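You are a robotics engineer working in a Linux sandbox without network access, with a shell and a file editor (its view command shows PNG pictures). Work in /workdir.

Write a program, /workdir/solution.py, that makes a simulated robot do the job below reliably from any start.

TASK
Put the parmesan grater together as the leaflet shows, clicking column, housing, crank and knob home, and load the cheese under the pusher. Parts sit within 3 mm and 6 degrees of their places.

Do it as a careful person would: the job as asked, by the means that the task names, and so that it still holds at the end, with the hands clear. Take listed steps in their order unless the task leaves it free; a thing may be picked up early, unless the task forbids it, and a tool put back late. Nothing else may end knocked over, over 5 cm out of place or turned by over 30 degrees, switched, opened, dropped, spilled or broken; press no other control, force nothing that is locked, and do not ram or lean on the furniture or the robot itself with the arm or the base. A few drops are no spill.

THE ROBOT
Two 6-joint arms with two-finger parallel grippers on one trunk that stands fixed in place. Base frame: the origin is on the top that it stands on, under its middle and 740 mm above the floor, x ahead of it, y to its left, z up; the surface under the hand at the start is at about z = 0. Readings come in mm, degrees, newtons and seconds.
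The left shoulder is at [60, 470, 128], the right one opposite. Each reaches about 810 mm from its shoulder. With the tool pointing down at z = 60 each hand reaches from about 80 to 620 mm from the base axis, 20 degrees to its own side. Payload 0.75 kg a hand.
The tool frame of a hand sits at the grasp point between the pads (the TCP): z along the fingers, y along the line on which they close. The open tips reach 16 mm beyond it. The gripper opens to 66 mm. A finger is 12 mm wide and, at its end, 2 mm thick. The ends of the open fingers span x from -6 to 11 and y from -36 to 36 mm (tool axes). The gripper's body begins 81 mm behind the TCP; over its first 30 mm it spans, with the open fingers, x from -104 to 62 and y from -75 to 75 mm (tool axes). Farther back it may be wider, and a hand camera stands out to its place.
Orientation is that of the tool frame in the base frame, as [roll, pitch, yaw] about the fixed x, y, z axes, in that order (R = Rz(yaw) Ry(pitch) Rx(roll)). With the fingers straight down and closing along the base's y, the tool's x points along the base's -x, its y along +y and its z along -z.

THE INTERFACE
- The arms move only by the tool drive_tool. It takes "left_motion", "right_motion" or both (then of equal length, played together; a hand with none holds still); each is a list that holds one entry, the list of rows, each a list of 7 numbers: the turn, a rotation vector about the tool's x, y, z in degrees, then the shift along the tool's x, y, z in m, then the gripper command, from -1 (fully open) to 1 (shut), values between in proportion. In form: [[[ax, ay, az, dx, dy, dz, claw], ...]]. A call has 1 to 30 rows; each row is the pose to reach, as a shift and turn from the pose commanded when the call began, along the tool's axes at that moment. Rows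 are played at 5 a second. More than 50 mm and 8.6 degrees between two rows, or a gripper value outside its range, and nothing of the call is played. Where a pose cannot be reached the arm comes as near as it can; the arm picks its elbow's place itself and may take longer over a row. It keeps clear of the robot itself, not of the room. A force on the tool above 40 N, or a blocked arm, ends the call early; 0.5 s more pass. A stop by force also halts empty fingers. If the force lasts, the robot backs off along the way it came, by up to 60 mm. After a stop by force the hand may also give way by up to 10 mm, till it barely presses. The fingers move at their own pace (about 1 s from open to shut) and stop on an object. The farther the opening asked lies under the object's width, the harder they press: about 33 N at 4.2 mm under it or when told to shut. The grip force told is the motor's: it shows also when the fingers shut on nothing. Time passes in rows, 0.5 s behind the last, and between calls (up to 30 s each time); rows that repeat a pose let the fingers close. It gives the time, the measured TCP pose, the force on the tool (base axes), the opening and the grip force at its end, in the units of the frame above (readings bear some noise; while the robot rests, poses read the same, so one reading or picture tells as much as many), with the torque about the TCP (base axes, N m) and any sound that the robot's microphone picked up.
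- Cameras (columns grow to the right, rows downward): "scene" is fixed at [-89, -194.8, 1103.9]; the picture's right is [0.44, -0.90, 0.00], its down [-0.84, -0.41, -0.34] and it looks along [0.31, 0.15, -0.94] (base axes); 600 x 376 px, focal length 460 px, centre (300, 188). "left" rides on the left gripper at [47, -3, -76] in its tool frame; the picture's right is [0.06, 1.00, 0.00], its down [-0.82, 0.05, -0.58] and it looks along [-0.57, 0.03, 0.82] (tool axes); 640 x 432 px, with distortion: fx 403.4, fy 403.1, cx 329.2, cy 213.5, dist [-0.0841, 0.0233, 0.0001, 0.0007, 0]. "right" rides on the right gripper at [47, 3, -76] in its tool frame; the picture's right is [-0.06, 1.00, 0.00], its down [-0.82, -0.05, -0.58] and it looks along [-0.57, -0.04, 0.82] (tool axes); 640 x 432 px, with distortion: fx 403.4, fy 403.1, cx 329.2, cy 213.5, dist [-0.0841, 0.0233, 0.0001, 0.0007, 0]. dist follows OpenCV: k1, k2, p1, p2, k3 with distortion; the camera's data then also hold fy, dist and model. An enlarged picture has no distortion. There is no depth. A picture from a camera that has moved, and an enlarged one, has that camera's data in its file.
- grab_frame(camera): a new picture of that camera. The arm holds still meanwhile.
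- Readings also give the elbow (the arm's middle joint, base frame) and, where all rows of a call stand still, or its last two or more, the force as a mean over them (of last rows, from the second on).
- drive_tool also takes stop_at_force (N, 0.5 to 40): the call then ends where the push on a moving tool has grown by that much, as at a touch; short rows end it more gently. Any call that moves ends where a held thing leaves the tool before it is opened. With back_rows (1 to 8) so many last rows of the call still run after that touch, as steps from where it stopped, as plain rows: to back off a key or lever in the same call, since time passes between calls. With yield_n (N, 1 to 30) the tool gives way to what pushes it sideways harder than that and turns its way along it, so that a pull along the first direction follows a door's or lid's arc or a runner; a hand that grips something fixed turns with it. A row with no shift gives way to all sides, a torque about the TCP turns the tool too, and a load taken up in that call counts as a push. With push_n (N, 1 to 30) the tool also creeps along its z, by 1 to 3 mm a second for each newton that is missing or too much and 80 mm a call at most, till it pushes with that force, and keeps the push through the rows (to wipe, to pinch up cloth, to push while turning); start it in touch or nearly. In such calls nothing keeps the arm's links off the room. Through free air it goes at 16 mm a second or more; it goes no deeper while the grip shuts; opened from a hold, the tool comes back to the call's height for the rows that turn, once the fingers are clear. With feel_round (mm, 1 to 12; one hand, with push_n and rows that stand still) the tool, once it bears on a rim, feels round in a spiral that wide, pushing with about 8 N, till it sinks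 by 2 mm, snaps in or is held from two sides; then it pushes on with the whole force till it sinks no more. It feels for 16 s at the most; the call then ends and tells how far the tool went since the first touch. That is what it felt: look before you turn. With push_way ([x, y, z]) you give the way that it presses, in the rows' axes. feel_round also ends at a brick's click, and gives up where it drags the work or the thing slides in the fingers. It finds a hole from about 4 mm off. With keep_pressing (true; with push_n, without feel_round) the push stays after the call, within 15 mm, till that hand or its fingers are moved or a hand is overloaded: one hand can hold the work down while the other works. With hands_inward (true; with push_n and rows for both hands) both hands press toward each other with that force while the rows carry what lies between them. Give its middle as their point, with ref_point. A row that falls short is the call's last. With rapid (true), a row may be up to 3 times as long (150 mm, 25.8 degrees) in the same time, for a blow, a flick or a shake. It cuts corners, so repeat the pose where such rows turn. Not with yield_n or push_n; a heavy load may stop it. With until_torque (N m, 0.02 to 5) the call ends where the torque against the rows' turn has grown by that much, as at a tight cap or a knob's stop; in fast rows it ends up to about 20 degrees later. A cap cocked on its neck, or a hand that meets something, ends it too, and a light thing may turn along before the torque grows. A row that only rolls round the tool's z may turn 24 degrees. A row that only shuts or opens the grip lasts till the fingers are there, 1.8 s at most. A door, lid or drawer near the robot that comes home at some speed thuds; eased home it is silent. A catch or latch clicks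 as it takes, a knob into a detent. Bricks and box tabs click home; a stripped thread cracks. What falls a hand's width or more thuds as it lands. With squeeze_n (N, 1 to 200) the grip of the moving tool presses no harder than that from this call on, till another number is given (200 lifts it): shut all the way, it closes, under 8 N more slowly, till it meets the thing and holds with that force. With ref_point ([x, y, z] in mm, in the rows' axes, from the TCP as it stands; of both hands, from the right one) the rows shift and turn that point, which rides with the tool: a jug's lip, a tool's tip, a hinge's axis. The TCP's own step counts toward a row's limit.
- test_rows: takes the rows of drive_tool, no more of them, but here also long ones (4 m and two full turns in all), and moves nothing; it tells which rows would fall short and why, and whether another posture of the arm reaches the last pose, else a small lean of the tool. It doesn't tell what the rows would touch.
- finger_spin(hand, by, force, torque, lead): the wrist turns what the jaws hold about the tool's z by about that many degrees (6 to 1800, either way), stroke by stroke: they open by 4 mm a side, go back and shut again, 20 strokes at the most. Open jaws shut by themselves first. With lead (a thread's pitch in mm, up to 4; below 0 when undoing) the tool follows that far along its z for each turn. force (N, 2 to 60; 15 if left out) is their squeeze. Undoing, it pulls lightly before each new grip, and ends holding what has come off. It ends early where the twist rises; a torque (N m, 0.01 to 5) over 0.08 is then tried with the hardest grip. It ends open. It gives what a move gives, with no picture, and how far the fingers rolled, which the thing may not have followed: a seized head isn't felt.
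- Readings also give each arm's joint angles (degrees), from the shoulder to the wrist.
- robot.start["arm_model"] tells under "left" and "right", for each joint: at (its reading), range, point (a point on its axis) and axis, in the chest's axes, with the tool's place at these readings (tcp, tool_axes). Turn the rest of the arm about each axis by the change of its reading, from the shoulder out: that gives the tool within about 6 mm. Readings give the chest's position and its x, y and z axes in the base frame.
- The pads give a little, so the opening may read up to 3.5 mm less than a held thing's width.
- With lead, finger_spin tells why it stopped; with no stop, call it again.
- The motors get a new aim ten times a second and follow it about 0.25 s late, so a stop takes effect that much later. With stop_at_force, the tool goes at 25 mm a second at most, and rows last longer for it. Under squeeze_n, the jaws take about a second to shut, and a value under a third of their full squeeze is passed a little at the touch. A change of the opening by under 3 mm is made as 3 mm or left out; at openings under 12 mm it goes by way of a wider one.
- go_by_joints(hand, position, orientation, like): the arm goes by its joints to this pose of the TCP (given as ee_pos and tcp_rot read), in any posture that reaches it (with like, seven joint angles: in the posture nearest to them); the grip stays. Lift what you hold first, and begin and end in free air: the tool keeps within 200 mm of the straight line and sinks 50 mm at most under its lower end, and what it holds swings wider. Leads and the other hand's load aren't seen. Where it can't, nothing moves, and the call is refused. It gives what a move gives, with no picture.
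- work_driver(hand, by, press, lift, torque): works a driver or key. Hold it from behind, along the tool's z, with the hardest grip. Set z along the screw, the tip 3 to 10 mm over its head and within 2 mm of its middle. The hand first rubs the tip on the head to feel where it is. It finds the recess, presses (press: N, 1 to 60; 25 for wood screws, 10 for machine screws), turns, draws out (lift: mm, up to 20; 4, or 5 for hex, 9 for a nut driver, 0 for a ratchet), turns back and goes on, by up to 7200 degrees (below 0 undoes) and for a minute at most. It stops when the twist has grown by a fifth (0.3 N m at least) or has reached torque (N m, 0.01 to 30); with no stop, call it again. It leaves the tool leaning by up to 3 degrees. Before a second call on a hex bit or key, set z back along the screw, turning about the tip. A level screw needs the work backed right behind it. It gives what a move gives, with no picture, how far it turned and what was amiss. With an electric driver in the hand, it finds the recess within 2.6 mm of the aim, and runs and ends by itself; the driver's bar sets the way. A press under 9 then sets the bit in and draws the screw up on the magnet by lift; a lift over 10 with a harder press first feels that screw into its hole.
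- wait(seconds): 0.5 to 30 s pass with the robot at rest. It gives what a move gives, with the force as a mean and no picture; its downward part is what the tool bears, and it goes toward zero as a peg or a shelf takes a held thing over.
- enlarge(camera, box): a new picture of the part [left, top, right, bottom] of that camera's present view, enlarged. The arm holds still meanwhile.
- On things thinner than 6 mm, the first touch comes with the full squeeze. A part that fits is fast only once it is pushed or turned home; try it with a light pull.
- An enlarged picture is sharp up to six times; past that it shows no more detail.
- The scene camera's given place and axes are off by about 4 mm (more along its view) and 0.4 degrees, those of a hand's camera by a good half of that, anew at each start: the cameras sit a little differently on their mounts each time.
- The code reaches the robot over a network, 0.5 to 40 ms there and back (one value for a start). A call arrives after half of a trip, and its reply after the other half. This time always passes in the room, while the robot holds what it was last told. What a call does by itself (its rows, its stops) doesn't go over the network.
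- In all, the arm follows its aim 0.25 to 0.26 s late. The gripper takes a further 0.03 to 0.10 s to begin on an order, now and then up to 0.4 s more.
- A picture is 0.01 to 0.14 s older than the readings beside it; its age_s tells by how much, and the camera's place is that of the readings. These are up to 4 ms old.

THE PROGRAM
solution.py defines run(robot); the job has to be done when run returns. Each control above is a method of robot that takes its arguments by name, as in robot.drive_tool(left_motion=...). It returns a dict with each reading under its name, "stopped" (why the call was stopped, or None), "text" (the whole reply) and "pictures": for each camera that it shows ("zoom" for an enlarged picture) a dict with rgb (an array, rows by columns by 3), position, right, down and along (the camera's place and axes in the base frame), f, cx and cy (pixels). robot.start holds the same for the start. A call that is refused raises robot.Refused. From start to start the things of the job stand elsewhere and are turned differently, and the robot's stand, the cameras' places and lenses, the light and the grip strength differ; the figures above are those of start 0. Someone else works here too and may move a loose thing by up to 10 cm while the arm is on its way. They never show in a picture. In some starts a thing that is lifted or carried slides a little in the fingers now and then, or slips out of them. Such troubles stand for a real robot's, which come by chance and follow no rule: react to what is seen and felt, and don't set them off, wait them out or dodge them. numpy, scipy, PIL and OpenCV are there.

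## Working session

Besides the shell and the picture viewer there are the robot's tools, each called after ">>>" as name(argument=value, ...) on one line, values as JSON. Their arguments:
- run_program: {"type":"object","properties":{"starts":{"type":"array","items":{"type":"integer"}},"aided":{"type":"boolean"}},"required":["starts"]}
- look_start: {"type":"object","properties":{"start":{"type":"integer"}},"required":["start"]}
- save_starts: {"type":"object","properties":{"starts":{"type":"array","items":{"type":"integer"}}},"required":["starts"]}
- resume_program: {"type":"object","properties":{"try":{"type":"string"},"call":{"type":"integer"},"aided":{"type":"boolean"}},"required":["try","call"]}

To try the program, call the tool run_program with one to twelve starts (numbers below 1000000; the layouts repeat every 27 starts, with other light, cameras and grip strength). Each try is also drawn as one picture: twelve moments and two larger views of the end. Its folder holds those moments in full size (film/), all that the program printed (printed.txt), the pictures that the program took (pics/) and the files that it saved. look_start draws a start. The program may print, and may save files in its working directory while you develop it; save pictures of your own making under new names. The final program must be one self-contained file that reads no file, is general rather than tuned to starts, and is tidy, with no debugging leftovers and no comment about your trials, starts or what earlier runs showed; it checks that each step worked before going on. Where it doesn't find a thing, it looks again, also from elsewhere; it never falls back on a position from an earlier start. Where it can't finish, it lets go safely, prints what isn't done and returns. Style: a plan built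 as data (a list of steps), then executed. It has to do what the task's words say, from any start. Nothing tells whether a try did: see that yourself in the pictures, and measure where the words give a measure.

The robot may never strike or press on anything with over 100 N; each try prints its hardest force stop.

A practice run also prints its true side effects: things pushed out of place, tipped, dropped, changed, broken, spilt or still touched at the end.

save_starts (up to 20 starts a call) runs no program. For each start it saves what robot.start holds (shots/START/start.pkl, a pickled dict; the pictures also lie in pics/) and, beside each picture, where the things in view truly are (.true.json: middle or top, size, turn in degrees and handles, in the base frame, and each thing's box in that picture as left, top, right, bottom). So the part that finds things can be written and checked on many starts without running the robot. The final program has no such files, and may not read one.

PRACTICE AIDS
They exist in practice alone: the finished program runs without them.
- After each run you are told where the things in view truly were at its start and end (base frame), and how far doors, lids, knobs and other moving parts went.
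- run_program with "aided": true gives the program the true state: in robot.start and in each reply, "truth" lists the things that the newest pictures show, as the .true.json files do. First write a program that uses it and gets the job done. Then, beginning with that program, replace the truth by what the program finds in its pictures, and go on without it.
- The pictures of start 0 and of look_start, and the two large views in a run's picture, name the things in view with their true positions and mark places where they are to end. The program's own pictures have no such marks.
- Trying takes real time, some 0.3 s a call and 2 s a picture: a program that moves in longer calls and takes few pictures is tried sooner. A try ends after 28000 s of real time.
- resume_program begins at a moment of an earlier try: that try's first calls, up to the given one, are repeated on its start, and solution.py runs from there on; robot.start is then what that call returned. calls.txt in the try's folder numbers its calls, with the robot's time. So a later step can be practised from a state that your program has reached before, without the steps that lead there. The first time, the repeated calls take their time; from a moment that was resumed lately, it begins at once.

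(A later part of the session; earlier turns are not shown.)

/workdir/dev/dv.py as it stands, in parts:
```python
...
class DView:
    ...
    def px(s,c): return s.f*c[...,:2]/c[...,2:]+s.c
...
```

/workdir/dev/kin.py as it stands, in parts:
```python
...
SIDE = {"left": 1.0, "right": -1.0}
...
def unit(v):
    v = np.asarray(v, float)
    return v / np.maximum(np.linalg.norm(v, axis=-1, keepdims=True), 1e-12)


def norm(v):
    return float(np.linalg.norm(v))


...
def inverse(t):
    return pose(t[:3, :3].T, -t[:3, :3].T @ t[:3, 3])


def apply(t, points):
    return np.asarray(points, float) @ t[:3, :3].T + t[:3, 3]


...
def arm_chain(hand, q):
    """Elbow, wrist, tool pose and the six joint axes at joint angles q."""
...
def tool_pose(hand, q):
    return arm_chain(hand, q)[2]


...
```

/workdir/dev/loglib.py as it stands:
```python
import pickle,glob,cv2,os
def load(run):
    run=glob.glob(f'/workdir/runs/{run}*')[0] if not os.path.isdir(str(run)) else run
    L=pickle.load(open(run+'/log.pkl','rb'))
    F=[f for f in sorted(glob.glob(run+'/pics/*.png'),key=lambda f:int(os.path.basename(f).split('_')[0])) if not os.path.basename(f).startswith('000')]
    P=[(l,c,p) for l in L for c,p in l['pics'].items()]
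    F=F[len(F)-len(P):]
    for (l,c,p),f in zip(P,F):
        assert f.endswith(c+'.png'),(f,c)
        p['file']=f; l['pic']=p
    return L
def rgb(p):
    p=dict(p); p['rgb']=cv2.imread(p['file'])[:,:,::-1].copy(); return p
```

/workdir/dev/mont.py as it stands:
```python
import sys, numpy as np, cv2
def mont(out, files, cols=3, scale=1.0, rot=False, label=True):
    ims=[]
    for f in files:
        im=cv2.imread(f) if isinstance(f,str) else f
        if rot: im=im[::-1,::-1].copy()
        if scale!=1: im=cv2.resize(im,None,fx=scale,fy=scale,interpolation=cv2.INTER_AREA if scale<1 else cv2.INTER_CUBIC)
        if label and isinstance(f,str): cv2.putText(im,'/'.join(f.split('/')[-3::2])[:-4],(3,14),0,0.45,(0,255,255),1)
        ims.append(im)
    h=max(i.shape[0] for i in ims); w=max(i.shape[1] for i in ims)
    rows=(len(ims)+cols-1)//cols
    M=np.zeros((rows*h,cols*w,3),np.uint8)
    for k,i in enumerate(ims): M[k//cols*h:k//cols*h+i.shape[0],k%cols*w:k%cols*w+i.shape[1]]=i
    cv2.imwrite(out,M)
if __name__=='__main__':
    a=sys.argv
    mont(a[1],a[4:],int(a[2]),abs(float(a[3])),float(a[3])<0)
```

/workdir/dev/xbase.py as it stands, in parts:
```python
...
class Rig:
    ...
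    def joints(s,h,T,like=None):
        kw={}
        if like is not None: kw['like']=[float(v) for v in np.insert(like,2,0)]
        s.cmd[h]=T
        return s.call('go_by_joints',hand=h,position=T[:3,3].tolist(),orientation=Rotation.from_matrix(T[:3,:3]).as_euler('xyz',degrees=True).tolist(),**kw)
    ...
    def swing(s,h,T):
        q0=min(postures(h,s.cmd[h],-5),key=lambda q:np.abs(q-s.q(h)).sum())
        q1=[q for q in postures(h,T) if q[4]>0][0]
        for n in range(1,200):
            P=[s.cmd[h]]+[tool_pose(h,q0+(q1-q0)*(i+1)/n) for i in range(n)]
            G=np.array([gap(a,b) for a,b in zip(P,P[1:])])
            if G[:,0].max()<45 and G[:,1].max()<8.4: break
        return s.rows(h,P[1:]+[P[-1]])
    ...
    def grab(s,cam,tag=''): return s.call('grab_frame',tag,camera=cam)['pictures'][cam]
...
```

View /workdir/pics/m.png

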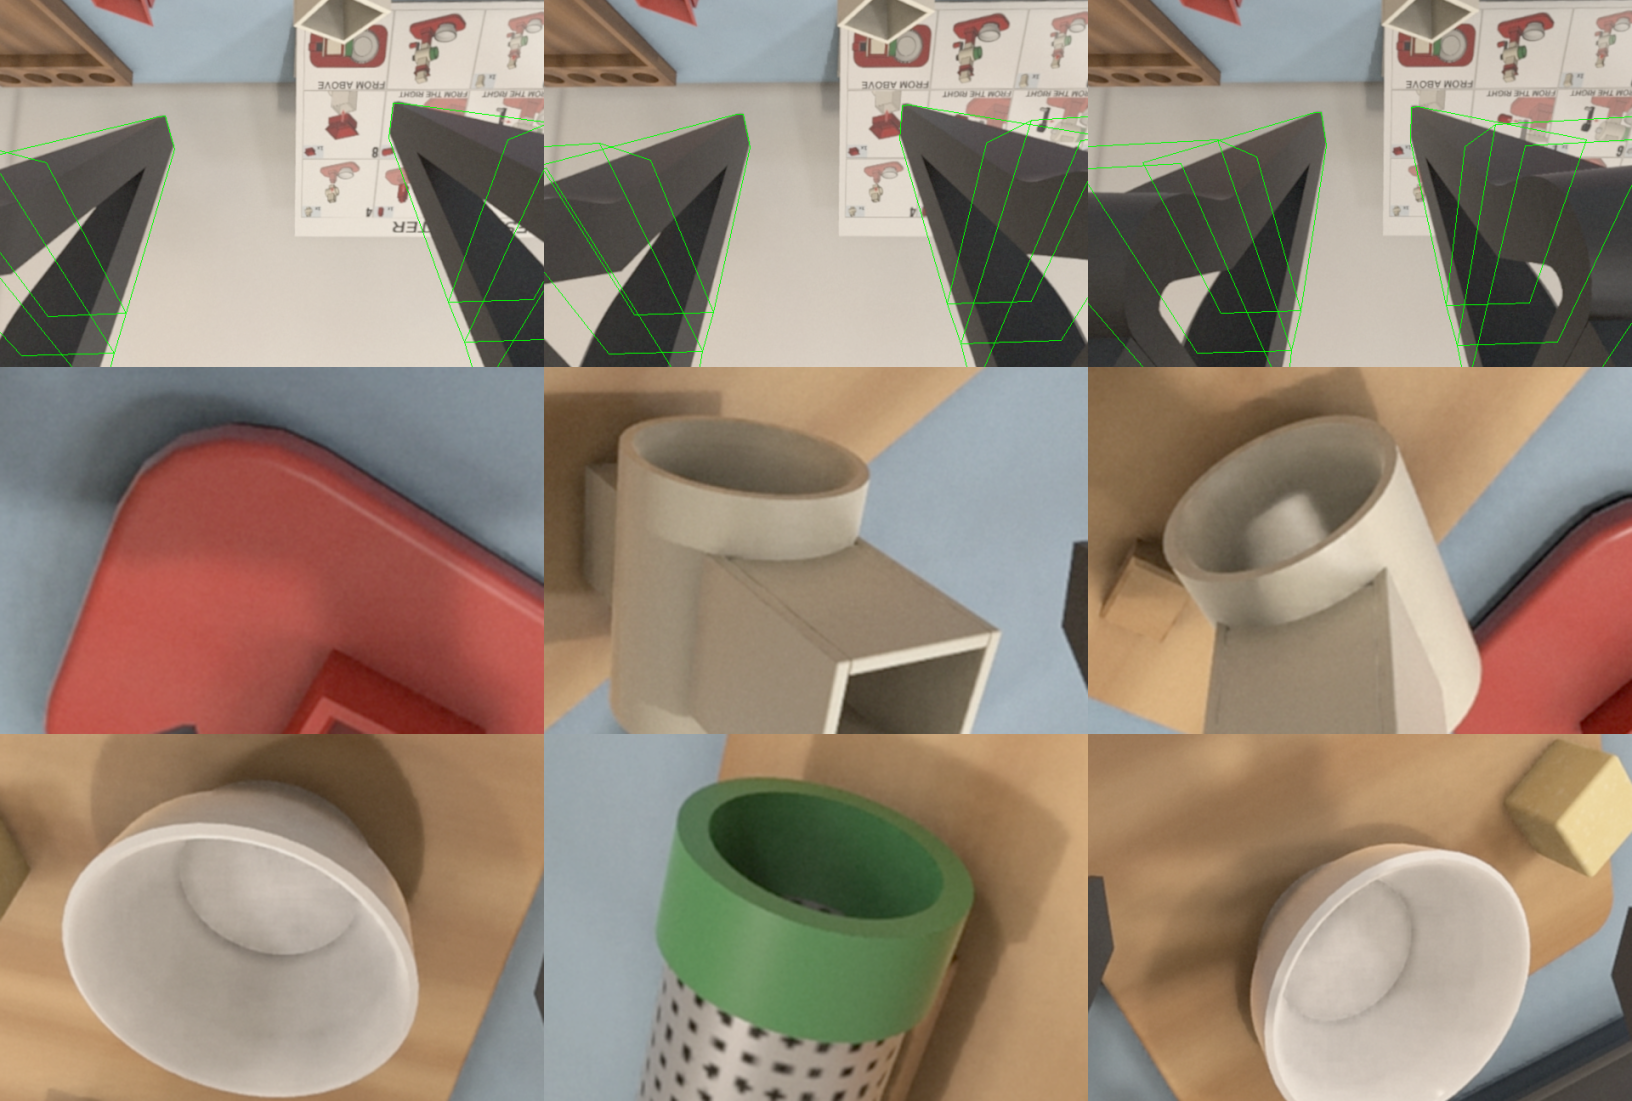

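```bash
cd /workdir && cat > dev/t6.py <<'E'
from dv import *
import pickle
CAL,MM=pickle.load(open('dev/cal0.pkl','rb'))
FINGER=[(16,-3,8,0,2),(-30,-20,20,4,22),(-38,-24,25,5,26),(-46,-27,27,5,28),(-73,-22,22,5,28)]
rng=np.random.default_rng(0)
for h,reg,N in (('right',[(70,620,-440,-20)],6),('left',[(120,500,110,530)],4)):
    mask=np.zeros((432,640),np.uint8); px=lambda c:403.4*c[:,:2]/c[:,2:]+[329,213]
    for s in (1,-1):
        for a,b in zip(FINGER,FINGER[1:]):
            cv2.fillConvexPoly(mask,cv2.convexHull(px(apply(inverse(MM[h]),[[xx,s*(33+y),z] for z,x0,x1,y0,y1 in (a,b) for xx in(x0,x1) for y in (y0,y1)])).astype(np.int32)),1)
    mask[[0,-1]]=1; mask[:,[0,-1]]=1; mask=cv2.dilate(mask,np.ones((31,31)))
    grid=lambda x0,x1,y0,y1:np.array([[x,y,30] for x in range(x0,x1+1,25) for y in range(y0,y1+1,25) if math.hypot(x-60,abs(y)-470)>120])
    A=grid(*reg[0]); B=grid(210,410,-150,230); G=np.vstack([A,B])
    C=[]
    while len(C)<5000:
        q=rng.uniform([10,-40,30,-50,25,-165],[80,35,120,50,120,165]); e,w,T,_=arm_chain(h,q)
        pts=apply(T,[[0,36,16],[0,-36,16],[-117,0,-100],[0,75,-73],[0,-75,-73]])
        if pts[:,2].min()<215 or pts[:,0].max()>480 or (pts[:,1]*SIDE[h]).min()<-40 or np.hypot(pts[:,0],pts[:,1]).min()<170: continue
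        K=T@MM[h]; c=apply(inverse(K),G); u=px(c).astype(int); d=np.linalg.norm(c,axis=1); ray=unit(K[:3,3]-G)
        ok=(c[:,2]>0)&(u>=0).all(1)&(u<[640,432]).all(1)&(d<480)&(ray[:,2]>0.68); ok[ok]&=mask[u[ok,1],u[ok,0]]==0
        if ok.sum()>60: C.append((q,ok,ray))
    def score(I):
        ok=np.array([C[i][1] for i in I]); ray=np.array([C[i][2] for i in I]); n=ok.sum(0); Q=np.array([C[i][0] for i in I])
        m=(ray*ok[...,None]).sum(0)/np.maximum(n,1)[:,None]; par=np.sqrt(np.maximum(0,1-(m**2).sum(1)))*(n>1)
        v=(n>0)*1.0+np.minimum(par/.25,1)+0.4*(n>2); a=len(A)
        path=np.abs(np.diff(np.vstack([[50,15,60,0,100,50],Q]),axis=0)).max(1).sum()
        return v[:a].mean()+.3*v[a:].mean()+.6*ok[0,a:].mean()+.15*np.minimum(Q.std(0)/[12,12,15,25,20,90],1).mean()*3-path/3000,(n[:a]>0).mean(),(n[:a]>1).mean(),ok[0,a:].mean(),path
    best=None
    for rep in range(4):
        I=list(rng.integers(0,len(C),N)); s=score(I)
        for it in range(30000):
            J=list(I)
            if it%10: J[rng.integers(N)]=rng.integers(len(C))
            else: J=list(rng.permutation(I))
            t=score(J)
            if t[0]>s[0]+0.02*(1-it/30000)*np.log(rng.random()): I,s=J,t
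        if best is None or s>best[0]: best=(s,I)
    print(h,np.array(best[0]))
    for i in best[1]: print(C[i][0].round().astype(int).tolist(),(tool_pose(h,C[i][0])@MM[h])[:3,2:].T.ravel())
E
OMP_NUM_THREADS=1 python3 dev/t6.py
```

```text
right [  3.23   0.95   0.75   0.92 388.01]
[54, 22, 47, 24, 78, 147] [ -0.08   0.1   -0.99 321.06  11.89 425.29]
[60, -9, 85, 24, 114, 83] [   0.16   -0.17   -0.97  116.33 -193.27  411.87]
[29, 10, 64, 40, 114, 67] [   0.04    0.15   -0.99  317.75 -206.56  422.46]
[26, 19, 73, 50, 118, 28] [  -0.22    0.49   -0.85  342.53 -235.66  345.6 ]
[15, -13, 97, -24, 73, -86] [   0.34    0.31   -0.89  403.67 -473.24  374.88]
[57, -10, 96, -44, 89, -115] [   0.09   -0.21   -0.97  335.74 -256.88  398.99]
left [  3.22   0.98   0.81   0.97 327.31]
[44, 19, 45, 31, 91, 137] [ -0.1   -0.05  -0.99 354.63  60.95 454.68]
[56, -6, 88, 14, 112, 43] [  0.26  -0.05  -0.96 160.44 220.46 371.38]
[74, -19, 111, -45, 110, -38] [  0.45  -0.01  -0.89 196.12 322.66 368.22]
[39, 4, 73, -33, 116, -102] [ -0.23   0.07  -0.97 390.68 335.11 410.55]
```

```bash
cd /workdir && cat > dev/x3.py <<'E'
SURVEY={'left':[[44,19,45,31,91,137],[56,-6,88,14,112,43],[74,-19,111,-45,110,-38],[39,4,73,-33,116,-102]],
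'right':[[54,22,47,24,78,147],[60,-9,85,24,114,83],[29,10,64,40,114,67],[26,19,73,50,118,28],[15,-13,97,-24,73,-86],[57,-10,96,-44,89,-115],[28,12,65,0,72,-165]]}
PARK=[5,-15,90,0,100,0]
def main(R):
    pickle.dump({k:v for k,v in R.robot.start.items()},open('start.pkl','wb'))
    R.joints('right',tool_pose('right',PARK),PARK)
    for h in SIDE:
        for i,q in enumerate(SURVEY[h]):
            if i==0 and h=='left': R.joints(h,tool_pose(h,q),q)
            else: R.swing(h,tool_pose(h,q))
            R.grab(h,'survey')
        R.swing(h,tool_pose(h,PARK))
    R.grab('scene')
E
cat dev/kin.py dev/xbase.py dev/x3.py > solution.py
```

```text
(no output)
```

>>> run_program(starts=[1,3,4,5,7,13,14,15,16,18,19,23], aided=true)

```text
start 1: the program ran to its end; ended at 41 s after 26 calls; force stops 0; side effects: none; picture: runs/007_start1/film.png
truly, at the start (base frame, mm): grater base middle [267.0, -22.0, 19.0], turned -93.0 degrees; cheese bowl middle [366.0, 251.0, 35.0], turned -89.0 degrees; grating drum middle [202.0, 270.0, 46.0], turned -72.0 degrees; grater hopper middle [372.0, -383.0, 28.0], turned 170.0 degrees; parmesan chunk middle [356.0, 333.0, 28.0], turned -138.0 degrees; cheese pusher middle [295.0, -239.0, 45.0], turned 83.0 degrees; grater column middle [163.0, -239.0, 41.0], turned -11.0 degrees; grater housing middle [405.0, -292.0, 71.0], turned 176.0 degrees; grater crank middle [202.0, -380.0, 26.0], turned -83.0 degrees; wide parts board middle [320.0, -290.0, 12.0], turned -90.0 degrees; small parts board middle [294.0, 275.0, 13.0], turned -89.0 degrees; leaflet middle [588.0, -69.0, 133.0], turned -91.0 degrees; roasting pan middle [550.0, 375.0, 12.0], turned -90.0 degrees
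truly, at the end (base frame, mm): grater base middle [267.0, -22.0, 19.0], turned -93.0 degrees; cheese bowl middle [366.0, 251.0, 35.0], turned -89.0 degrees; grating drum middle [202.0, 270.0, 46.0], turned -72.0 degrees; grater hopper middle [372.0, -383.0, 28.0], turned 170.0 degrees; parmesan chunk middle [356.0, 333.0, 28.0], turned -138.0 degrees; cheese pusher middle [295.0, -239.0, 45.0], turned 83.0 degrees; grater column middle [163.0, -239.0, 41.0], turned -11.0 degrees; grater housing middle [405.0, -292.0, 71.0], turned 176.0 degrees; grater crank middle [202.0, -380.0, 26.0], turned -83.0 degrees; grater knob middle [483.0, -380.0, 12.0], turned 90.0 degrees; orange t-shirt middle [282.0, 536.0, 32.0], its own corners (two of the hem, then the upper outer ends) [[361.0, 540.0, 1.0], [289.0, 532.0, 1.0], [233.0, 634.0, 1.0], [337.0, 459.0, 1.0]], the middle of its top edge [198.0, 559.0, 5.0], 20% lying open; wide parts board middle [320.0, -290.0, 12.0], turned -90.0 degrees; red napkin middle [298.0, -618.0, 20.0], its own corners [[263.0, -562.0, 1.0], [216.0, -631.0, 3.0], [271.0, -699.0, 16.0], [410.0, -534.0, 24.0]], 24% lying open; small parts board middle [294.0, 275.0, 13.0], turned -89.0 degrees; roasting pan middle [550.0, 375.0, 12.0], turned -90.0 degrees; table caddy middle [547.0, -613.0, 13.0], turned -90.0 degrees

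start 3: the program ran to its end; ended at 41 s after 26 calls; force stops 0; side effects: none; picture: runs/007_start3/film.png
truly, at the start (base frame, mm): grater base middle [325.0, 74.0, 19.0], turned -93.0 degrees; cheese bowl middle [347.0, 338.0, 35.0], turned -89.0 degrees; grating drum middle [218.0, 333.0, 46.0], turned -69.0 degrees; grater hopper middle [417.0, -288.0, 28.0], turned -101.0 degrees; parmesan chunk middle [207.0, 468.0, 16.0], turned -163.0 degrees; cheese pusher middle [201.0, -108.0, 45.0], turned 13.0 degrees; grater column middle [102.0, -302.0, 15.0], turned -43.0 degrees; grater housing middle [386.0, -108.0, 71.0], turned -41.0 degrees; grater crank middle [228.0, -227.0, 26.0], turned -90.0 degrees; grater knob middle [304.0, -97.0, 29.0], turned 171.0 degrees; wide parts board middle [320.0, -190.0, 12.0], turned -90.0 degrees; small parts board middle [310.0, 340.0, 13.0], turned -88.0 degrees; leaflet middle [609.0, 35.0, 133.0], turned -88.0 degrees
truly, at the end (base frame, mm): grater base middle [325.0, 74.0, 19.0], turned -93.0 degrees; cheese bowl middle [347.0, 338.0, 35.0], turned -89.0 degrees; grating drum middle [218.0, 333.0, 46.0], turned -69.0 degrees; grater hopper middle [417.0, -288.0, 28.0], turned -101.0 degrees; parmesan chunk middle [207.0, 468.0, 16.0], turned -163.0 degrees; cheese pusher middle [201.0, -108.0, 45.0], turned 13.0 degrees; grater column middle [102.0, -302.0, 15.0], turned -43.0 degrees; grater housing middle [386.0, -108.0, 71.0], turned -41.0 degrees; grater crank middle [228.0, -227.0, 26.0], turned -90.0 degrees; grater knob middle [304.0, -97.0, 29.0], turned 171.0 degrees; red napkin middle [297.0, -518.0, 20.0], its own corners [[263.0, -462.0, 1.0], [216.0, -531.0, 3.0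], [271.0, -599.0, 16.0], [409.0, -434.0, 24.0]], 24% lying open; small parts board middle [310.0, 340.0, 13.0], turned -88.0 degrees; orange t-shirt middle [282.0, 636.0, 32.0], its own corners (two of the hem, then the upper outer ends) [[361.0, 640.0, 1.0], [289.0, 632.0, 1.0], [233.0, 734.0, 1.0], [337.0, 559.0, 1.0]], the middle of its top edge [198.0, 659.0, 5.0], 20% lying open; roasting pan middle [550.0, 475.0, 12.0], turned -90.0 degrees; table caddy middle [547.0, -513.0, 13.0], turned -90.0 degrees; wide parts board middle [320.0, -190.0, 12.0], turned -90.0 degrees

start 4: the program ran to its end; ended at 41 s after 26 calls; force stops 0; side effects: none; picture: runs/007_start4/film.png
truly, at the start (base frame, mm): grater base middle [327.0, 62.0, 19.0], turned -91.0 degrees; cheese bowl middle [392.0, 305.0, 35.0], turned -90.0 degrees; grating drum middle [228.0, 326.0, 46.0], turned -69.0 degrees; grater hopper middle [348.0, -253.0, 28.0], turned 1.0 degrees; parmesan chunk middle [335.0, 469.0, 16.0], turned -109.0 degrees; cheese pusher middle [329.0, -99.0, 45.0], turned -85.0 degrees; grater column middle [112.0, -255.0, 15.0], turned -165.0 degrees; grater housing middle [440.0, -110.0, 71.0], turned -14.0 degrees; grater crank middle [207.0, -295.0, 26.0], turned -115.0 degrees; grater knob middle [165.0, -78.0, 12.0], turned -97.0 degrees; wide parts board middle [320.0, -190.0, 12.0], turned -90.0 degrees; small parts board middle [320.0, 330.0, 13.0], turned -90.0 degrees; leaflet middle [594.0, 82.0, 133.0], turned -90.0 degrees
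truly, at the end (base frame, mm): grater base middle [327.0, 62.0, 19.0], turned -91.0 degrees; cheese bowl middle [392.0, 305.0, 35.0], turned -90.0 degrees; grating drum middle [228.0, 326.0, 46.0], turned -69.0 degrees; grater hopper middle [348.0, -253.0, 28.0], turned 1.0 degrees; parmesan chunk middle [335.0, 469.0, 16.0], turned -109.0 degrees; cheese pusher middle [329.0, -99.0, 45.0], turned -85.0 degrees; grater column middle [112.0, -255.0, 15.0], turned -165.0 degrees; grater housing middle [440.0, -110.0, 71.0], turned -14.0 degrees; grater crank middle [207.0, -295.0, 26.0], turned -115.0 degrees; grater knob middle [165.0, -78.0, 12.0], turned -97.0 degrees; red napkin middle [298.0, -518.0, 20.0], its own corners [[263.0, -462.0, 1.0], [216.0, -531.0, 3.0], [271.0, -599.0, 16.0], [410.0, -434.0, 24.0]], 24% lying open; small parts board middle [320.0, 330.0, 13.0], turned -90.0 degrees; orange t-shirt middle [282.0, 636.0, 32.0], its own corners (two of the hem, then the upper outer ends) [[361.0, 640.0, 1.0], [289.0, 632.0, 1.0], [233.0, 734.0, 1.0], [336.0, 559.0, 1.0]], the middle of its top edge [198.0, 659.0, 5.0], 20% lying open; roasting pan middle [550.0, 475.0, 12.0], turned -90.0 degrees; table caddy middle [547.0, -513.0, 13.0], turned -90.0 degrees; wide parts board middle [320.0, -190.0, 12.0], turned -90.0 degrees

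start 5: the program ran to its end; ended at 41 s after 26 calls; force stops 0; side effects: none; picture: runs/007_start5/film.png
truly, at the start (base frame, mm): grater base middle [296.0, -25.0, 19.0], turned -76.0 degrees; cheese bowl middle [392.0, 205.0, 35.0], turned -90.0 degrees; grating drum middle [228.0, 226.0, 46.0], turned -70.0 degrees; grater hopper middle [420.0, -418.0, 23.0], turned -96.0 degrees; parmesan chunk middle [305.0, 366.0, 16.0], turned -135.0 degrees; cheese pusher middle [522.0, -313.0, 19.0], turned 111.0 degrees; grater column middle [138.0, -351.0, 41.0], turned -66.0 degrees; grater housing middle [307.0, -236.0, 71.0], turned -102.0 degrees; grater crank middle [194.0, -252.0, 26.0], turned 102.0 degrees; grater knob middle [270.0, -369.0, 29.0], turned -94.0 degrees; wide parts board middle [320.0, -290.0, 12.0], turned -90.0 degrees; small parts board middle [320.0, 230.0, 13.0], turned -90.0 degrees; leaflet middle [610.0, -52.0, 133.0], turned -89.0 degrees; roasting pan middle [550.0, 375.0, 12.0], turned -90.0 degrees
truly, at the end (base frame, mm): grater base middle [296.0, -25.0, 19.0], turned -76.0 degrees; cheese bowl middle [392.0, 205.0, 35.0], turned -90.0 degrees; grating drum middle [228.0, 226.0, 46.0], turned -70.0 degrees; grater hopper middle [420.0, -418.0, 23.0], turned -96.0 degrees; parmesan chunk middle [305.0, 366.0, 16.0], turned -135.0 degrees; cheese pusher middle [522.0, -313.0, 19.0], turned 111.0 degrees; grater column middle [138.0, -351.0, 41.0], turned -66.0 degrees; grater housing middle [307.0, -236.0, 71.0], turned -102.0 degrees; grater crank middle [194.0, -252.0, 26.0], turned 102.0 degrees; grater knob middle [270.0, -369.0, 29.0], turned -94.0 degrees; orange t-shirt middle [282.0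, 536.0, 32.0], its own corners (two of the hem, then the upper outer ends) [[361.0, 540.0, 1.0], [289.0, 532.0, 1.0], [233.0, 634.0, 1.0], [337.0, 459.0, 1.0]], the middle of its top edge [198.0, 559.0, 5.0], 20% lying open; wide parts board middle [320.0, -290.0, 12.0], turned -90.0 degrees; red napkin middle [298.0, -618.0, 20.0], its own corners [[263.0, -562.0, 1.0], [216.0, -631.0, 3.0], [271.0, -699.0, 16.0], [410.0, -534.0, 24.0]], 24% lying open; roasting pan middle [550.0, 375.0, 12.0], turned -90.0 degrees; small parts board middle [320.0, 230.0, 13.0], turned -90.0 degrees; table caddy middle [547.0, -613.0, 13.0], turned -90.0 degrees

start 7: the program ran to its end; ended at 42 s after 26 calls; force stops 0; side effects: none; picture: runs/007_start7/film.png
truly, at the start (base frame, mm): grater base middle [272.0, -38.0, 19.0], turned -86.0 degrees; cheese bowl middle [306.0, 229.0, 35.0], turned -100.0 degrees; grating drum middle [148.0, 278.0, 46.0], turned -83.0 degrees; grater hopper middle [397.0, -391.0, 28.0], turned -136.0 degrees; parmesan chunk middle [324.0, 322.0, 28.0], turned 1.0 degrees; cheese pusher middle [281.0, -301.0, 45.0], turned -174.0 degrees; grater column middle [129.0, -321.0, 41.0], turned 3.0 degrees; grater housing middle [486.0, -92.0, 34.0], turned 124.0 degrees; grater crank middle [234.0, -383.0, 26.0], turned -138.0 degrees; grater knob middle [454.0, -310.0, 29.0], turned 96.0 degrees; small parts board middle [240.0, 266.0, 13.0], turned -100.0 degrees; wide parts board middle [320.0, -290.0, 12.0], turned -91.0 degrees; leaflet middle [614.0, -17.0, 133.0], turned -89.0 degrees; roasting pan middle [550.0, 375.0, 12.0], turned -90.0 degrees
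truly, at the end (base frame, mm): grater base middle [272.0, -38.0, 19.0], turned -86.0 degrees; cheese bowl middle [306.0, 229.0, 35.0], turned -100.0 degrees; grating drum middle [148.0, 278.0, 46.0], turned -83.0 degrees; grater hopper middle [397.0, -391.0, 28.0], turned -136.0 degrees; parmesan chunk middle [324.0, 322.0, 28.0], turned 1.0 degrees; cheese pusher middle [281.0, -301.0, 45.0], turned -174.0 degrees; grater column middle [129.0, -321.0, 41.0], turned 3.0 degrees; grater housing middle [486.0, -92.0, 34.0], turned 124.0 degrees; grater crank middle [234.0, -383.0, 26.0], turned -138.0 degrees; grater knob middle [454.0, -310.0, 29.0], turned 96.0 degrees; orange t-shirt middle [282.0, 536.0, 32.0], its own corners (two of the hem, then the upper outer ends) [[361.0, 540.0, 1.0], [289.0, 532.0, 1.0], [233.0, 634.0, 1.0], [337.0, 459.0, 1.0]], the middle of its top edge [198.0, 559.0, 5.0], 20% lying open; red napkin middle [297.0, -618.0, 20.0], its own corners [[263.0, -562.0, 1.0], [216.0, -631.0, 3.0], [271.0, -699.0, 16.0], [409.0, -534.0, 24.0]], 24% lying open; wide parts board middle [320.0, -290.0, 12.0], turned -91.0 degrees; small parts board middle [240.0, 266.0, 13.0], turned -100.0 degrees; roasting pan middle [550.0, 375.0, 12.0], turned -90.0 degrees; table caddy middle [547.0, -613.0, 13.0], turned -90.0 degrees

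start 13: the program ran to its end; ended at 40 s after 26 calls; force stops 0; side effects: none; picture: runs/007_start13/film.png
truly, at the start (base frame, mm): grater base middle [270.0, -27.0, 19.0], turned -102.0 degrees; cheese bowl middle [337.0, 255.0, 35.0], turned -80.0 degrees; grating drum middle [167.0, 250.0, 46.0], turned -70.0 degrees; grater hopper middle [445.0, -357.0, 28.0], turned -84.0 degrees; parmesan chunk middle [240.0, 310.0, 28.0], turned 31.0 degrees; cheese pusher middle [317.0, -197.0, 45.0], turned 92.0 degrees; grater column middle [161.0, -344.0, 41.0], turned -143.0 degrees; grater housing middle [544.0, -273.0, 28.0], turned -57.0 degrees; grater crank middle [143.0, -252.0, 14.0], turned 85.0 degrees; grater knob middle [266.0, -257.0, 29.0], turned -143.0 degrees; wide parts board middle [320.0, -290.0, 12.0], turned -90.0 degrees; small parts board middle [259.0, 252.0, 13.0], turned -91.0 degrees; leaflet middle [615.0, -14.0, 133.0], turned -90.0 degrees
truly, at the end (base frame, mm): grater base middle [270.0, -27.0, 19.0], turned -102.0 degrees; cheese bowl middle [337.0, 255.0, 35.0], turned -80.0 degrees; grating drum middle [167.0, 250.0, 46.0], turned -70.0 degrees; grater hopper middle [445.0, -357.0, 28.0], turned -84.0 degrees; parmesan chunk middle [240.0, 310.0, 28.0], turned 31.0 degrees; cheese pusher middle [317.0, -197.0, 45.0], turned 92.0 degrees; grater column middle [161.0, -344.0, 41.0], turned -143.0 degrees; grater housing middle [544.0, -273.0, 28.0], turned -57.0 degrees; grater crank middle [143.0, -252.0, 14.0], turned 85.0 degrees; grater knob middle [266.0, -257.0, 29.0], turned -143.0 degrees; orange t-shirt middle [282.0, 536.0, 32.0], its own corners (two of the hem, then the upper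 outer ends) [[361.0, 540.0, 1.0], [289.0, 532.0, 1.0], [233.0, 634.0, 1.0], [337.0, 459.0, 1.0]], the middle of its top edge [198.0, 559.0, 5.0], 20% lying open; red napkin middle [298.0, -618.0, 20.0], its own corners [[263.0, -562.0, 1.0], [216.0, -631.0, 3.0], [271.0, -699.0, 16.0], [410.0, -534.0, 24.0]], 24% lying open; wide parts board middle [320.0, -290.0, 12.0], turned -90.0 degrees; small parts board middle [259.0, 252.0, 13.0], turned -91.0 degrees; roasting pan middle [550.0, 375.0, 12.0], turned -90.0 degrees; table caddy middle [547.0, -613.0, 13.0], turned -90.0 degrees

start 14: the program ran to its end; ended at 41 s after 26 calls; force stops 0; side effects: none; picture: runs/007_start14/film.png
truly, at the start (base frame, mm): grater base middle [278.0, 128.0, 19.0], turned -106.0 degrees; cheese bowl middle [395.0, 483.0, 35.0], turned -13.0 degrees; grating drum middle [214.0, 397.0, 46.0], turned -73.0 degrees; grater hopper middle [423.0, -266.0, 25.0], turned -127.0 degrees; parmesan chunk middle [316.0, 344.0, 28.0], turned -16.0 degrees; cheese pusher middle [343.0, -180.0, 45.0], turned 180.0 degrees; grater column middle [179.0, -116.0, 53.0], turned 143.0 degrees; grater housing middle [420.0, -63.0, 71.0], turned 144.0 degrees; grater crank middle [145.0, -198.0, 20.0], turned 34.0 degrees; grater knob middle [333.0, -251.0, 29.0], turned -115.0 degrees; red napkin middle [297.0, -468.0, 20.0], its own corners [[263.0, -412.0, 1.0], [216.0, -481.0, 3.0], [271.0, -549.0, 16.0], [409.0, -384.0, 24.0]], 24% lying open; small parts board middle [306.0, 396.0, 13.0], turned -93.0 degrees; roasting pan middle [550.0, 525.0, 12.0], turned -90.0 degrees; orange t-shirt middle [282.0, 686.0, 32.0], its own corners (two of the hem, then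 the upper outer ends) [[361.0, 690.0, 1.0], [289.0, 682.0, 1.0], [233.0, 784.0, 1.0], [337.0, 609.0, 1.0]], the middle of its top edge [198.0, 709.0, 5.0], 20% lying open; table caddy middle [547.0, -463.0, 13.0], turned -90.0 degrees
truly, at the end (base frame, mm): grater base middle [278.0, 128.0, 19.0], turned -106.0 degrees; cheese bowl middle [395.0, 483.0, 35.0], turned -13.0 degrees; grating drum middle [214.0, 397.0, 46.0], turned -73.0 degrees; grater hopper middle [423.0, -266.0, 25.0], turned -127.0 degrees; parmesan chunk middle [316.0, 344.0, 28.0], turned -16.0 degrees; cheese pusher middle [343.0, -180.0, 45.0], turned 180.0 degrees; grater column middle [179.0, -116.0, 53.0], turned 143.0 degrees; grater housing middle [420.0, -63.0, 71.0], turned 144.0 degrees; grater crank middle [145.0, -198.0, 20.0], turned 34.0 degrees; grater knob middle [333.0, -251.0, 29.0], turned -115.0 degrees; red napkin middle [297.0, -468.0, 20.0], its own corners [[263.0, -412.0, 1.0], [216.0, -481.0, 3.0], [271.0, -549.0, 16.0], [409.0, -384.0, 24.0]], 24% lying open; small parts board middle [306.0, 396.0, 13.0], turned -93.0 degrees; table caddy middle [547.0, -463.0, 13.0], turned -90.0 degrees; orange t-shirt middle [282.0, 686.0, 32.0], its own corners (two of the hem, then the upper outer ends) [[361.0, 690.0, 1.0], [289.0, 682.0, 1.0], [233.0, 784.0, 1.0], [337.0, 609.0, 1.0]], the middle of its top edge [198.0, 709.0, 5.0], 20% lying open; roasting pan middle [550.0, 525.0, 12.0], turned -90.0 degrees; wide parts board middle [312.0, -147.0, 12.0], turned -87.0 degrees

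start 15: the program ran to its end; ended at 40 s after 26 calls; force stops 0; side effects: none; picture: runs/007_start15/film.png
truly, at the start (base frame, mm): grater base middle [340.0, 81.0, 19.0], turned -78.0 degrees; cheese bowl middle [380.0, 330.0, 35.0], turned -88.0 degrees; grating drum middle [215.0, 345.0, 46.0], turned -72.0 degrees; grater hopper middle [434.0, -262.0, 28.0], turned -113.0 degrees; parmesan chunk middle [310.0, 440.0, 28.0], turned 56.0 degrees; cheese pusher middle [287.0, -132.0, 45.0], turned 152.0 degrees; grater column middle [128.0, -226.0, 41.0], turned -89.0 degrees; grater housing middle [107.0, -33.0, 34.0], turned 164.0 degrees; grater crank middle [186.0, -314.0, 22.0], turned 60.0 degrees; grater knob middle [303.0, -259.0, 29.0], turned -92.0 degrees; red napkin middle [297.0, -518.0, 20.0], its own corners [[263.0, -462.0, 1.0], [216.0, -531.0, 3.0], [271.0, -599.0, 16.0], [409.0, -434.0, 24.0]], 24% lying open; small parts board middle [307.0, 352.0, 13.0], turned -88.0 degrees; table caddy middle [547.0, -513.0, 13.0], turned -90.0 degrees; leaflet middle [603.0, 57.0, 133.0], turned -90.0 degrees; wide parts board middle [320.0, -189.0, 12.0], turned -92.0 degrees
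truly, at the end (base frame, mm): grater base middle [340.0, 81.0, 19.0], turned -78.0 degrees; cheese bowl middle [380.0, 330.0, 35.0], turned -88.0 degrees; grating drum middle [215.0, 345.0, 46.0], turned -72.0 degrees; grater hopper middle [434.0, -262.0, 28.0], turned -113.0 degrees; parmesan chunk middle [310.0, 440.0, 28.0], turned 56.0 degrees; cheese pusher middle [287.0, -132.0, 45.0], turned 152.0 degrees; grater column middle [128.0, -226.0, 41.0], turned -89.0 degrees; grater housing middle [107.0, -33.0, 34.0], turned 164.0 degrees; grater crank middle [186.0, -314.0, 22.0], turned 60.0 degrees; grater knob middle [303.0, -259.0, 29.0], turned -92.0 degrees; red napkin middle [297.0, -518.0, 20.0], its own corners [[263.0, -462.0, 1.0], [216.0, -531.0, 3.0], [271.0, -599.0, 16.0], [409.0, -434.0, 24.0]], 24% lying open; small parts board middle [307.0, 352.0, 13.0], turned -88.0 degrees; orange t-shirt middle [282.0, 636.0, 32.0], its own corners (two of the hem, then the upper outer ends) [[361.0, 640.0, 1.0], [289.0, 632.0, 1.0], [233.0, 734.0, 1.0], [337.0, 559.0, 1.0]], the middle of its top edge [198.0, 659.0, 5.0], 20% lying open; roasting pan middle [550.0, 475.0, 12.0], turned -90.0 degrees; table caddy middle [547.0, -513.0, 13.0], turned -90.0 degrees; wide parts board middle [320.0, -189.0, 12.0], turned -92.0 degrees

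start 16: the program ran to its end; ended at 41 s after 26 calls; force stops 0; side effects: none; picture: runs/007_start16/film.png
truly, at the start (base frame, mm): grater base middle [309.0, -12.0, 19.0], turned -96.0 degrees; cheese bowl middle [409.0, 271.0, 35.0], turned 166.0 degrees; grating drum middle [228.0, 226.0, 46.0], turned -64.0 degrees; grater hopper middle [420.0, -371.0, 28.0], turned 153.0 degrees; parmesan chunk middle [274.0, 350.0, 21.0], turned 96.0 degrees; cheese pusher middle [527.0, -286.0, 19.0], turned -171.0 degrees; grater column middle [89.0, -303.0, 19.0], turned 91.0 degrees; grater housing middle [457.0, -200.0, 71.0], turned 75.0 degrees; grater crank middle [232.0, -351.0, 26.0], turned -109.0 degrees; grater knob middle [287.0, -311.0, 29.0], turned -9.0 degrees; small parts board middle [320.0, 230.0, 13.0], turned -90.0 degrees; wide parts board middle [326.0, -286.0, 12.0], turned -94.0 degrees; leaflet middle [611.0, -41.0, 133.0], turned -91.0 degrees; roasting pan middle [550.0, 375.0, 12.0], turned -90.0 degrees
truly, at the end (base frame, mm): grater base middle [309.0, -12.0, 19.0], turned -96.0 degrees; cheese bowl middle [409.0, 271.0, 35.0], turned 166.0 degrees; grating drum middle [228.0, 226.0, 46.0], turned -64.0 degrees; grater hopper middle [420.0, -371.0, 28.0], turned 153.0 degrees; parmesan chunk middle [274.0, 350.0, 21.0], turned 96.0 degrees; cheese pusher middle [527.0, -286.0, 19.0], turned -171.0 degrees; grater column middle [89.0, -303.0, 19.0], turned 91.0 degrees; grater housing middle [457.0, -200.0, 71.0], turned 75.0 degrees; grater crank middle [232.0, -351.0, 26.0], turned -109.0 degrees; grater knob middle [287.0, -311.0, 29.0], turned -9.0 degrees; orange t-shirt middle [282.0, 536.0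, 32.0], its own corners (two of the hem, then the upper outer ends) [[361.0, 540.0, 1.0], [289.0, 532.0, 1.0], [233.0, 634.0, 1.0], [337.0, 459.0, 1.0]], the middle of its top edge [198.0, 559.0, 5.0], 20% lying open; red napkin middle [297.0, -618.0, 20.0], its own corners [[263.0, -562.0, 1.0], [216.0, -631.0, 3.0], [271.0, -699.0, 16.0], [409.0, -534.0, 24.0]], 24% lying open; wide parts board middle [326.0, -286.0, 12.0], turned -94.0 degrees; roasting pan middle [550.0, 375.0, 12.0], turned -90.0 degrees; small parts board middle [320.0, 230.0, 13.0], turned -90.0 degrees; table caddy middle [547.0, -613.0, 13.0], turned -90.0 degrees

start 18: the program ran to its end; ended at 40 s after 26 calls; force stops 0; side effects: none; picture: runs/007_start18/film.png
truly, at the start (base frame, mm): grater base middle [321.0, -24.0, 19.0], turned -100.0 degrees; cheese bowl middle [406.0, 245.0, 35.0], turned 5.0 degrees; grating drum middle [228.0, 226.0, 46.0], turned -68.0 degrees; grater hopper middle [371.0, -395.0, 28.0], turned -64.0 degrees; parmesan chunk middle [240.0, 367.0, 16.0], turned -102.0 degrees; cheese pusher middle [311.0, -244.0, 45.0], turned -154.0 degrees; grater column middle [149.0, -220.0, 41.0], turned -127.0 degrees; grater housing middle [582.0, -267.0, 29.0], turned 102.0 degrees; grater crank middle [148.0, -304.0, 20.0], turned 22.0 degrees; grater knob middle [448.0, -397.0, 29.0], turned -28.0 degrees; small parts board middle [320.0, 230.0, 13.0], turned -90.0 degrees; wide parts board middle [320.0, -290.0, 12.0], turned -90.0 degrees; leaflet middle [597.0, -26.0, 133.0], turned -86.0 degrees; roasting pan middle [550.0, 375.0, 12.0], turned -90.0 degrees
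truly, at the end (base frame, mm): grater base middle [321.0, -24.0, 19.0], turned -100.0 degrees; cheese bowl middle [406.0, 245.0, 35.0], turned 5.0 degrees; grating drum middle [228.0, 226.0, 46.0], turned -68.0 degrees; grater hopper middle [371.0, -395.0, 28.0], turned -64.0 degrees; parmesan chunk middle [240.0, 367.0, 16.0], turned -102.0 degrees; cheese pusher middle [311.0, -244.0, 45.0], turned -154.0 degrees; grater column middle [149.0, -220.0, 41.0], turned -127.0 degrees; grater housing middle [582.0, -267.0, 29.0], turned 102.0 degrees; grater crank middle [148.0, -304.0, 20.0], turned 22.0 degrees; grater knob middle [448.0, -397.0, 29.0], turned -28.0 degrees; orange t-shirt middle [282.0, 536.0, 32.0], its own corners (two of the hem, then the upper outer ends) [[361.0, 540.0, 1.0], [289.0, 532.0, 1.0], [233.0, 634.0, 1.0], [337.0, 459.0, 1.0]], the middle of its top edge [198.0, 559.0, 5.0], 20% lying open; red napkin middle [298.0, -618.0, 20.0], its own corners [[263.0, -562.0, 1.0], [216.0, -631.0, 3.0], [271.0, -699.0, 16.0], [410.0, -534.0, 24.0]], 24% lying open; wide parts board middle [320.0, -290.0, 12.0], turned -90.0 degrees; roasting pan middle [550.0, 375.0, 12.0], turned -90.0 degrees; small parts board middle [320.0, 230.0, 13.0], turned -90.0 degrees; table caddy middle [547.0, -613.0, 13.0], turned -90.0 degrees

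start 19: the program ran to its end; ended at 40 s after 26 calls; force stops 0; side effects: none; picture: runs/007_start19/film.png
truly, at the start (base frame, mm): grater base middle [273.0, 81.0, 19.0], turned -93.0 degrees; cheese bowl middle [392.0, 305.0, 35.0], turned -90.0 degrees; grating drum middle [228.0, 326.0, 46.0], turned -74.0 degrees; grater hopper middle [410.0, -295.0, 25.0], turned 35.0 degrees; parmesan chunk middle [338.0, 407.0, 28.0], turned -73.0 degrees; cheese pusher middle [297.0, -217.0, 45.0], turned -58.0 degrees; grater column middle [157.0, -291.0, 41.0], turned 7.0 degrees; grater housing middle [481.0, -134.0, 51.0], turned -178.0 degrees; grater crank middle [211.0, -201.0, 26.0], turned 103.0 degrees; grater knob middle [210.0, -104.0, 29.0], turned 61.0 degrees; small parts board middle [320.0, 330.0, 13.0], turned -90.0 degrees; red napkin middle [297.0, -518.0, 20.0], its own corners [[263.0, -462.0, 1.0], [216.0, -531.0, 3.0], [271.0, -599.0, 16.0], [409.0, -434.0, 24.0]], 24% lying open; leaflet middle [596.0, 75.0, 133.0], turned -90.0 degrees; table caddy middle [547.0, -513.0, 13.0], turned -90.0 degrees; wide parts board middle [299.0, -185.0, 12.0], turned -83.0 degrees
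truly, at the end (base frame, mm): grater base middle [273.0, 81.0, 19.0], turned -93.0 degrees; cheese bowl middle [392.0, 305.0, 35.0], turned -90.0 degrees; grating drum middle [228.0, 326.0, 46.0], turned -74.0 degrees; grater hopper middle [410.0, -295.0, 25.0], turned 35.0 degrees; parmesan chunk middle [338.0, 407.0, 28.0], turned -73.0 degrees; cheese pusher middle [297.0, -217.0, 45.0], turned -58.0 degrees; grater column middle [157.0, -291.0, 41.0], turned 7.0 degrees; grater housing middle [481.0, -134.0, 51.0], turned -178.0 degrees; grater crank middle [211.0, -201.0, 26.0], turned 103.0 degrees; grater knob middle [210.0, -104.0, 29.0], turned 61.0 degrees; red napkin middle [297.0, -518.0, 20.0], its own corners [[263.0, -462.0, 1.0], [216.0, -531.0, 3.0], [271.0, -599.0, 16.0], [409.0, -434.0, 24.0]], 24% lying open; small parts board middle [320.0, 330.0, 13.0], turned -90.0 degrees; orange t-shirt middle [282.0, 636.0, 32.0], its own corners (two of the hem, then the upper outer ends) [[361.0, 640.0, 1.0], [289.0, 632.0, 1.0], [233.0, 734.0, 1.0], [337.0, 559.0, 1.0]], the middle of its top edge [198.0, 659.0, 5.0], 20% lying open; roasting pan middle [550.0, 475.0, 12.0], turned -90.0 degrees; table caddy middle [547.0, -513.0, 13.0], turned -90.0 degrees; wide parts board middle [299.0, -185.0, 12.0], turned -83.0 degrees

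start 23: the program ran to its end; ended at 40 s after 26 calls; force stops 0; side effects: none; picture: runs/007_start23/film.png
truly, at the start (base frame, mm): grater base middle [279.0, 82.0, 19.0], turned -94.0 degrees; cheese bowl middle [362.0, 345.0, 35.0], turned 69.0 degrees; grating drum middle [228.0, 326.0, 46.0], turned -74.0 degrees; grater hopper middle [458.0, -304.0, 22.0], turned -45.0 degrees; parmesan chunk middle [198.0, 423.0, 28.0], turned 129.0 degrees; cheese pusher middle [379.0, -101.0, 45.0], turned 73.0 degrees; grater column middle [213.0, -250.0, 53.0], turned -27.0 degrees; grater housing middle [510.0, -99.0, 55.0], turned 93.0 degrees; grater crank middle [136.0, -241.0, 14.0], turned -142.0 degrees; grater knob middle [344.0, -248.0, 29.0], turned -15.0 degrees; small parts board middle [320.0, 330.0, 13.0], turned -90.0 degrees; red napkin middle [297.0, -518.0, 20.0], its own corners [[263.0, -462.0, 1.0], [216.0, -531.0, 3.0], [271.0, -599.0, 16.0], [409.0, -434.0, 24.0]], 24% lying open; roasting pan middle [550.0, 475.0, 12.0], turned -90.0 degrees; orange t-shirt middle [282.0, 636.0, 32.0], its own corners (two of the hem, then the upper outer ends) [[361.0, 640.0, 1.0], [289.0, 632.0, 1.0], [233.0, 734.0, 1.0], [337.0, 559.0, 1.0]], the middle of its top edge [198.0, 659.0, 5.0], 20% lying open; table caddy middle [547.0, -513.0, 13.0], turned -90.0 degrees; wide parts board middle [320.0, -190.0, 12.0], turned -90.0 degrees
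truly, at the end (base frame, mm): grater base middle [279.0, 82.0, 19.0], turned -94.0 degrees; cheese bowl middle [362.0, 345.0, 35.0], turned 69.0 degrees; grating drum middle [228.0, 326.0, 46.0], turned -74.0 degrees; grater hopper middle [458.0, -304.0, 22.0], turned -45.0 degrees; parmesan chunk middle [198.0, 423.0, 28.0], turned 129.0 degrees; cheese pusher middle [379.0, -101.0, 45.0], turned 73.0 degrees; grater column middle [213.0, -250.0, 53.0], turned -27.0 degrees; grater housing middle [510.0, -99.0, 55.0], turned 93.0 degrees; grater crank middle [136.0, -241.0, 14.0], turned -142.0 degrees; grater knob middle [344.0, -248.0, 29.0], turned -15.0 degrees; red napkin middle [297.0, -518.0, 20.0], its own corners [[263.0, -462.0, 1.0], [216.0, -531.0, 3.0], [271.0, -599.0, 16.0], [409.0, -434.0, 24.0]], 24% lying open; small parts board middle [320.0, 330.0, 13.0], turned -90.0 degrees; orange t-shirt middle [282.0, 636.0, 32.0], its own corners (two of the hem, then the upper outer ends) [[361.0, 640.0, 1.0], [289.0, 632.0, 1.0], [233.0, 734.0, 1.0], [337.0, 559.0, 1.0]], the middle of its top edge [198.0, 659.0, 5.0], 20% lying open; roasting pan middle [550.0, 475.0, 12.0], turned -90.0 degrees; table caddy middle [547.0, -513.0, 13.0], turned -90.0 degrees; wide parts board middle [320.0, -190.0, 12.0], turned -90.0 degrees
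```

```bash
cd /workdir; ls -l --time-style=+%T runs/007*/*.pkl | awk '{printf "%s ", $6}'; rm -f pics/m.png; cd dev; python3 -c "
from dv import *
F=[]
for s in (7,13,18,19,23,5,16): F.append([l for l in load(f'/workdir/runs/007_start{s}') if 'pic' in l][10]['pic']['file'])
for s in (15,4): F.append([l for l in load(f'/workdir/runs/007_start{s}') if 'pic' in l][5]['pic']['file'])
mont('../pics/m.png',F,3,.9)"
```

```text
00:28:41 00:27:31 00:28:42 00:27:33 00:28:47 00:27:32 00:28:47 00:27:36 00:29:27 00:28:22 00:30:06 00:29:02 00:29:53 00:28:51 00:29:56 00:28:55 00:29:22 00:28:17 00:29:22 00:28:17 00:30:04 00:28:58 00:29:15 00:28:10 
```

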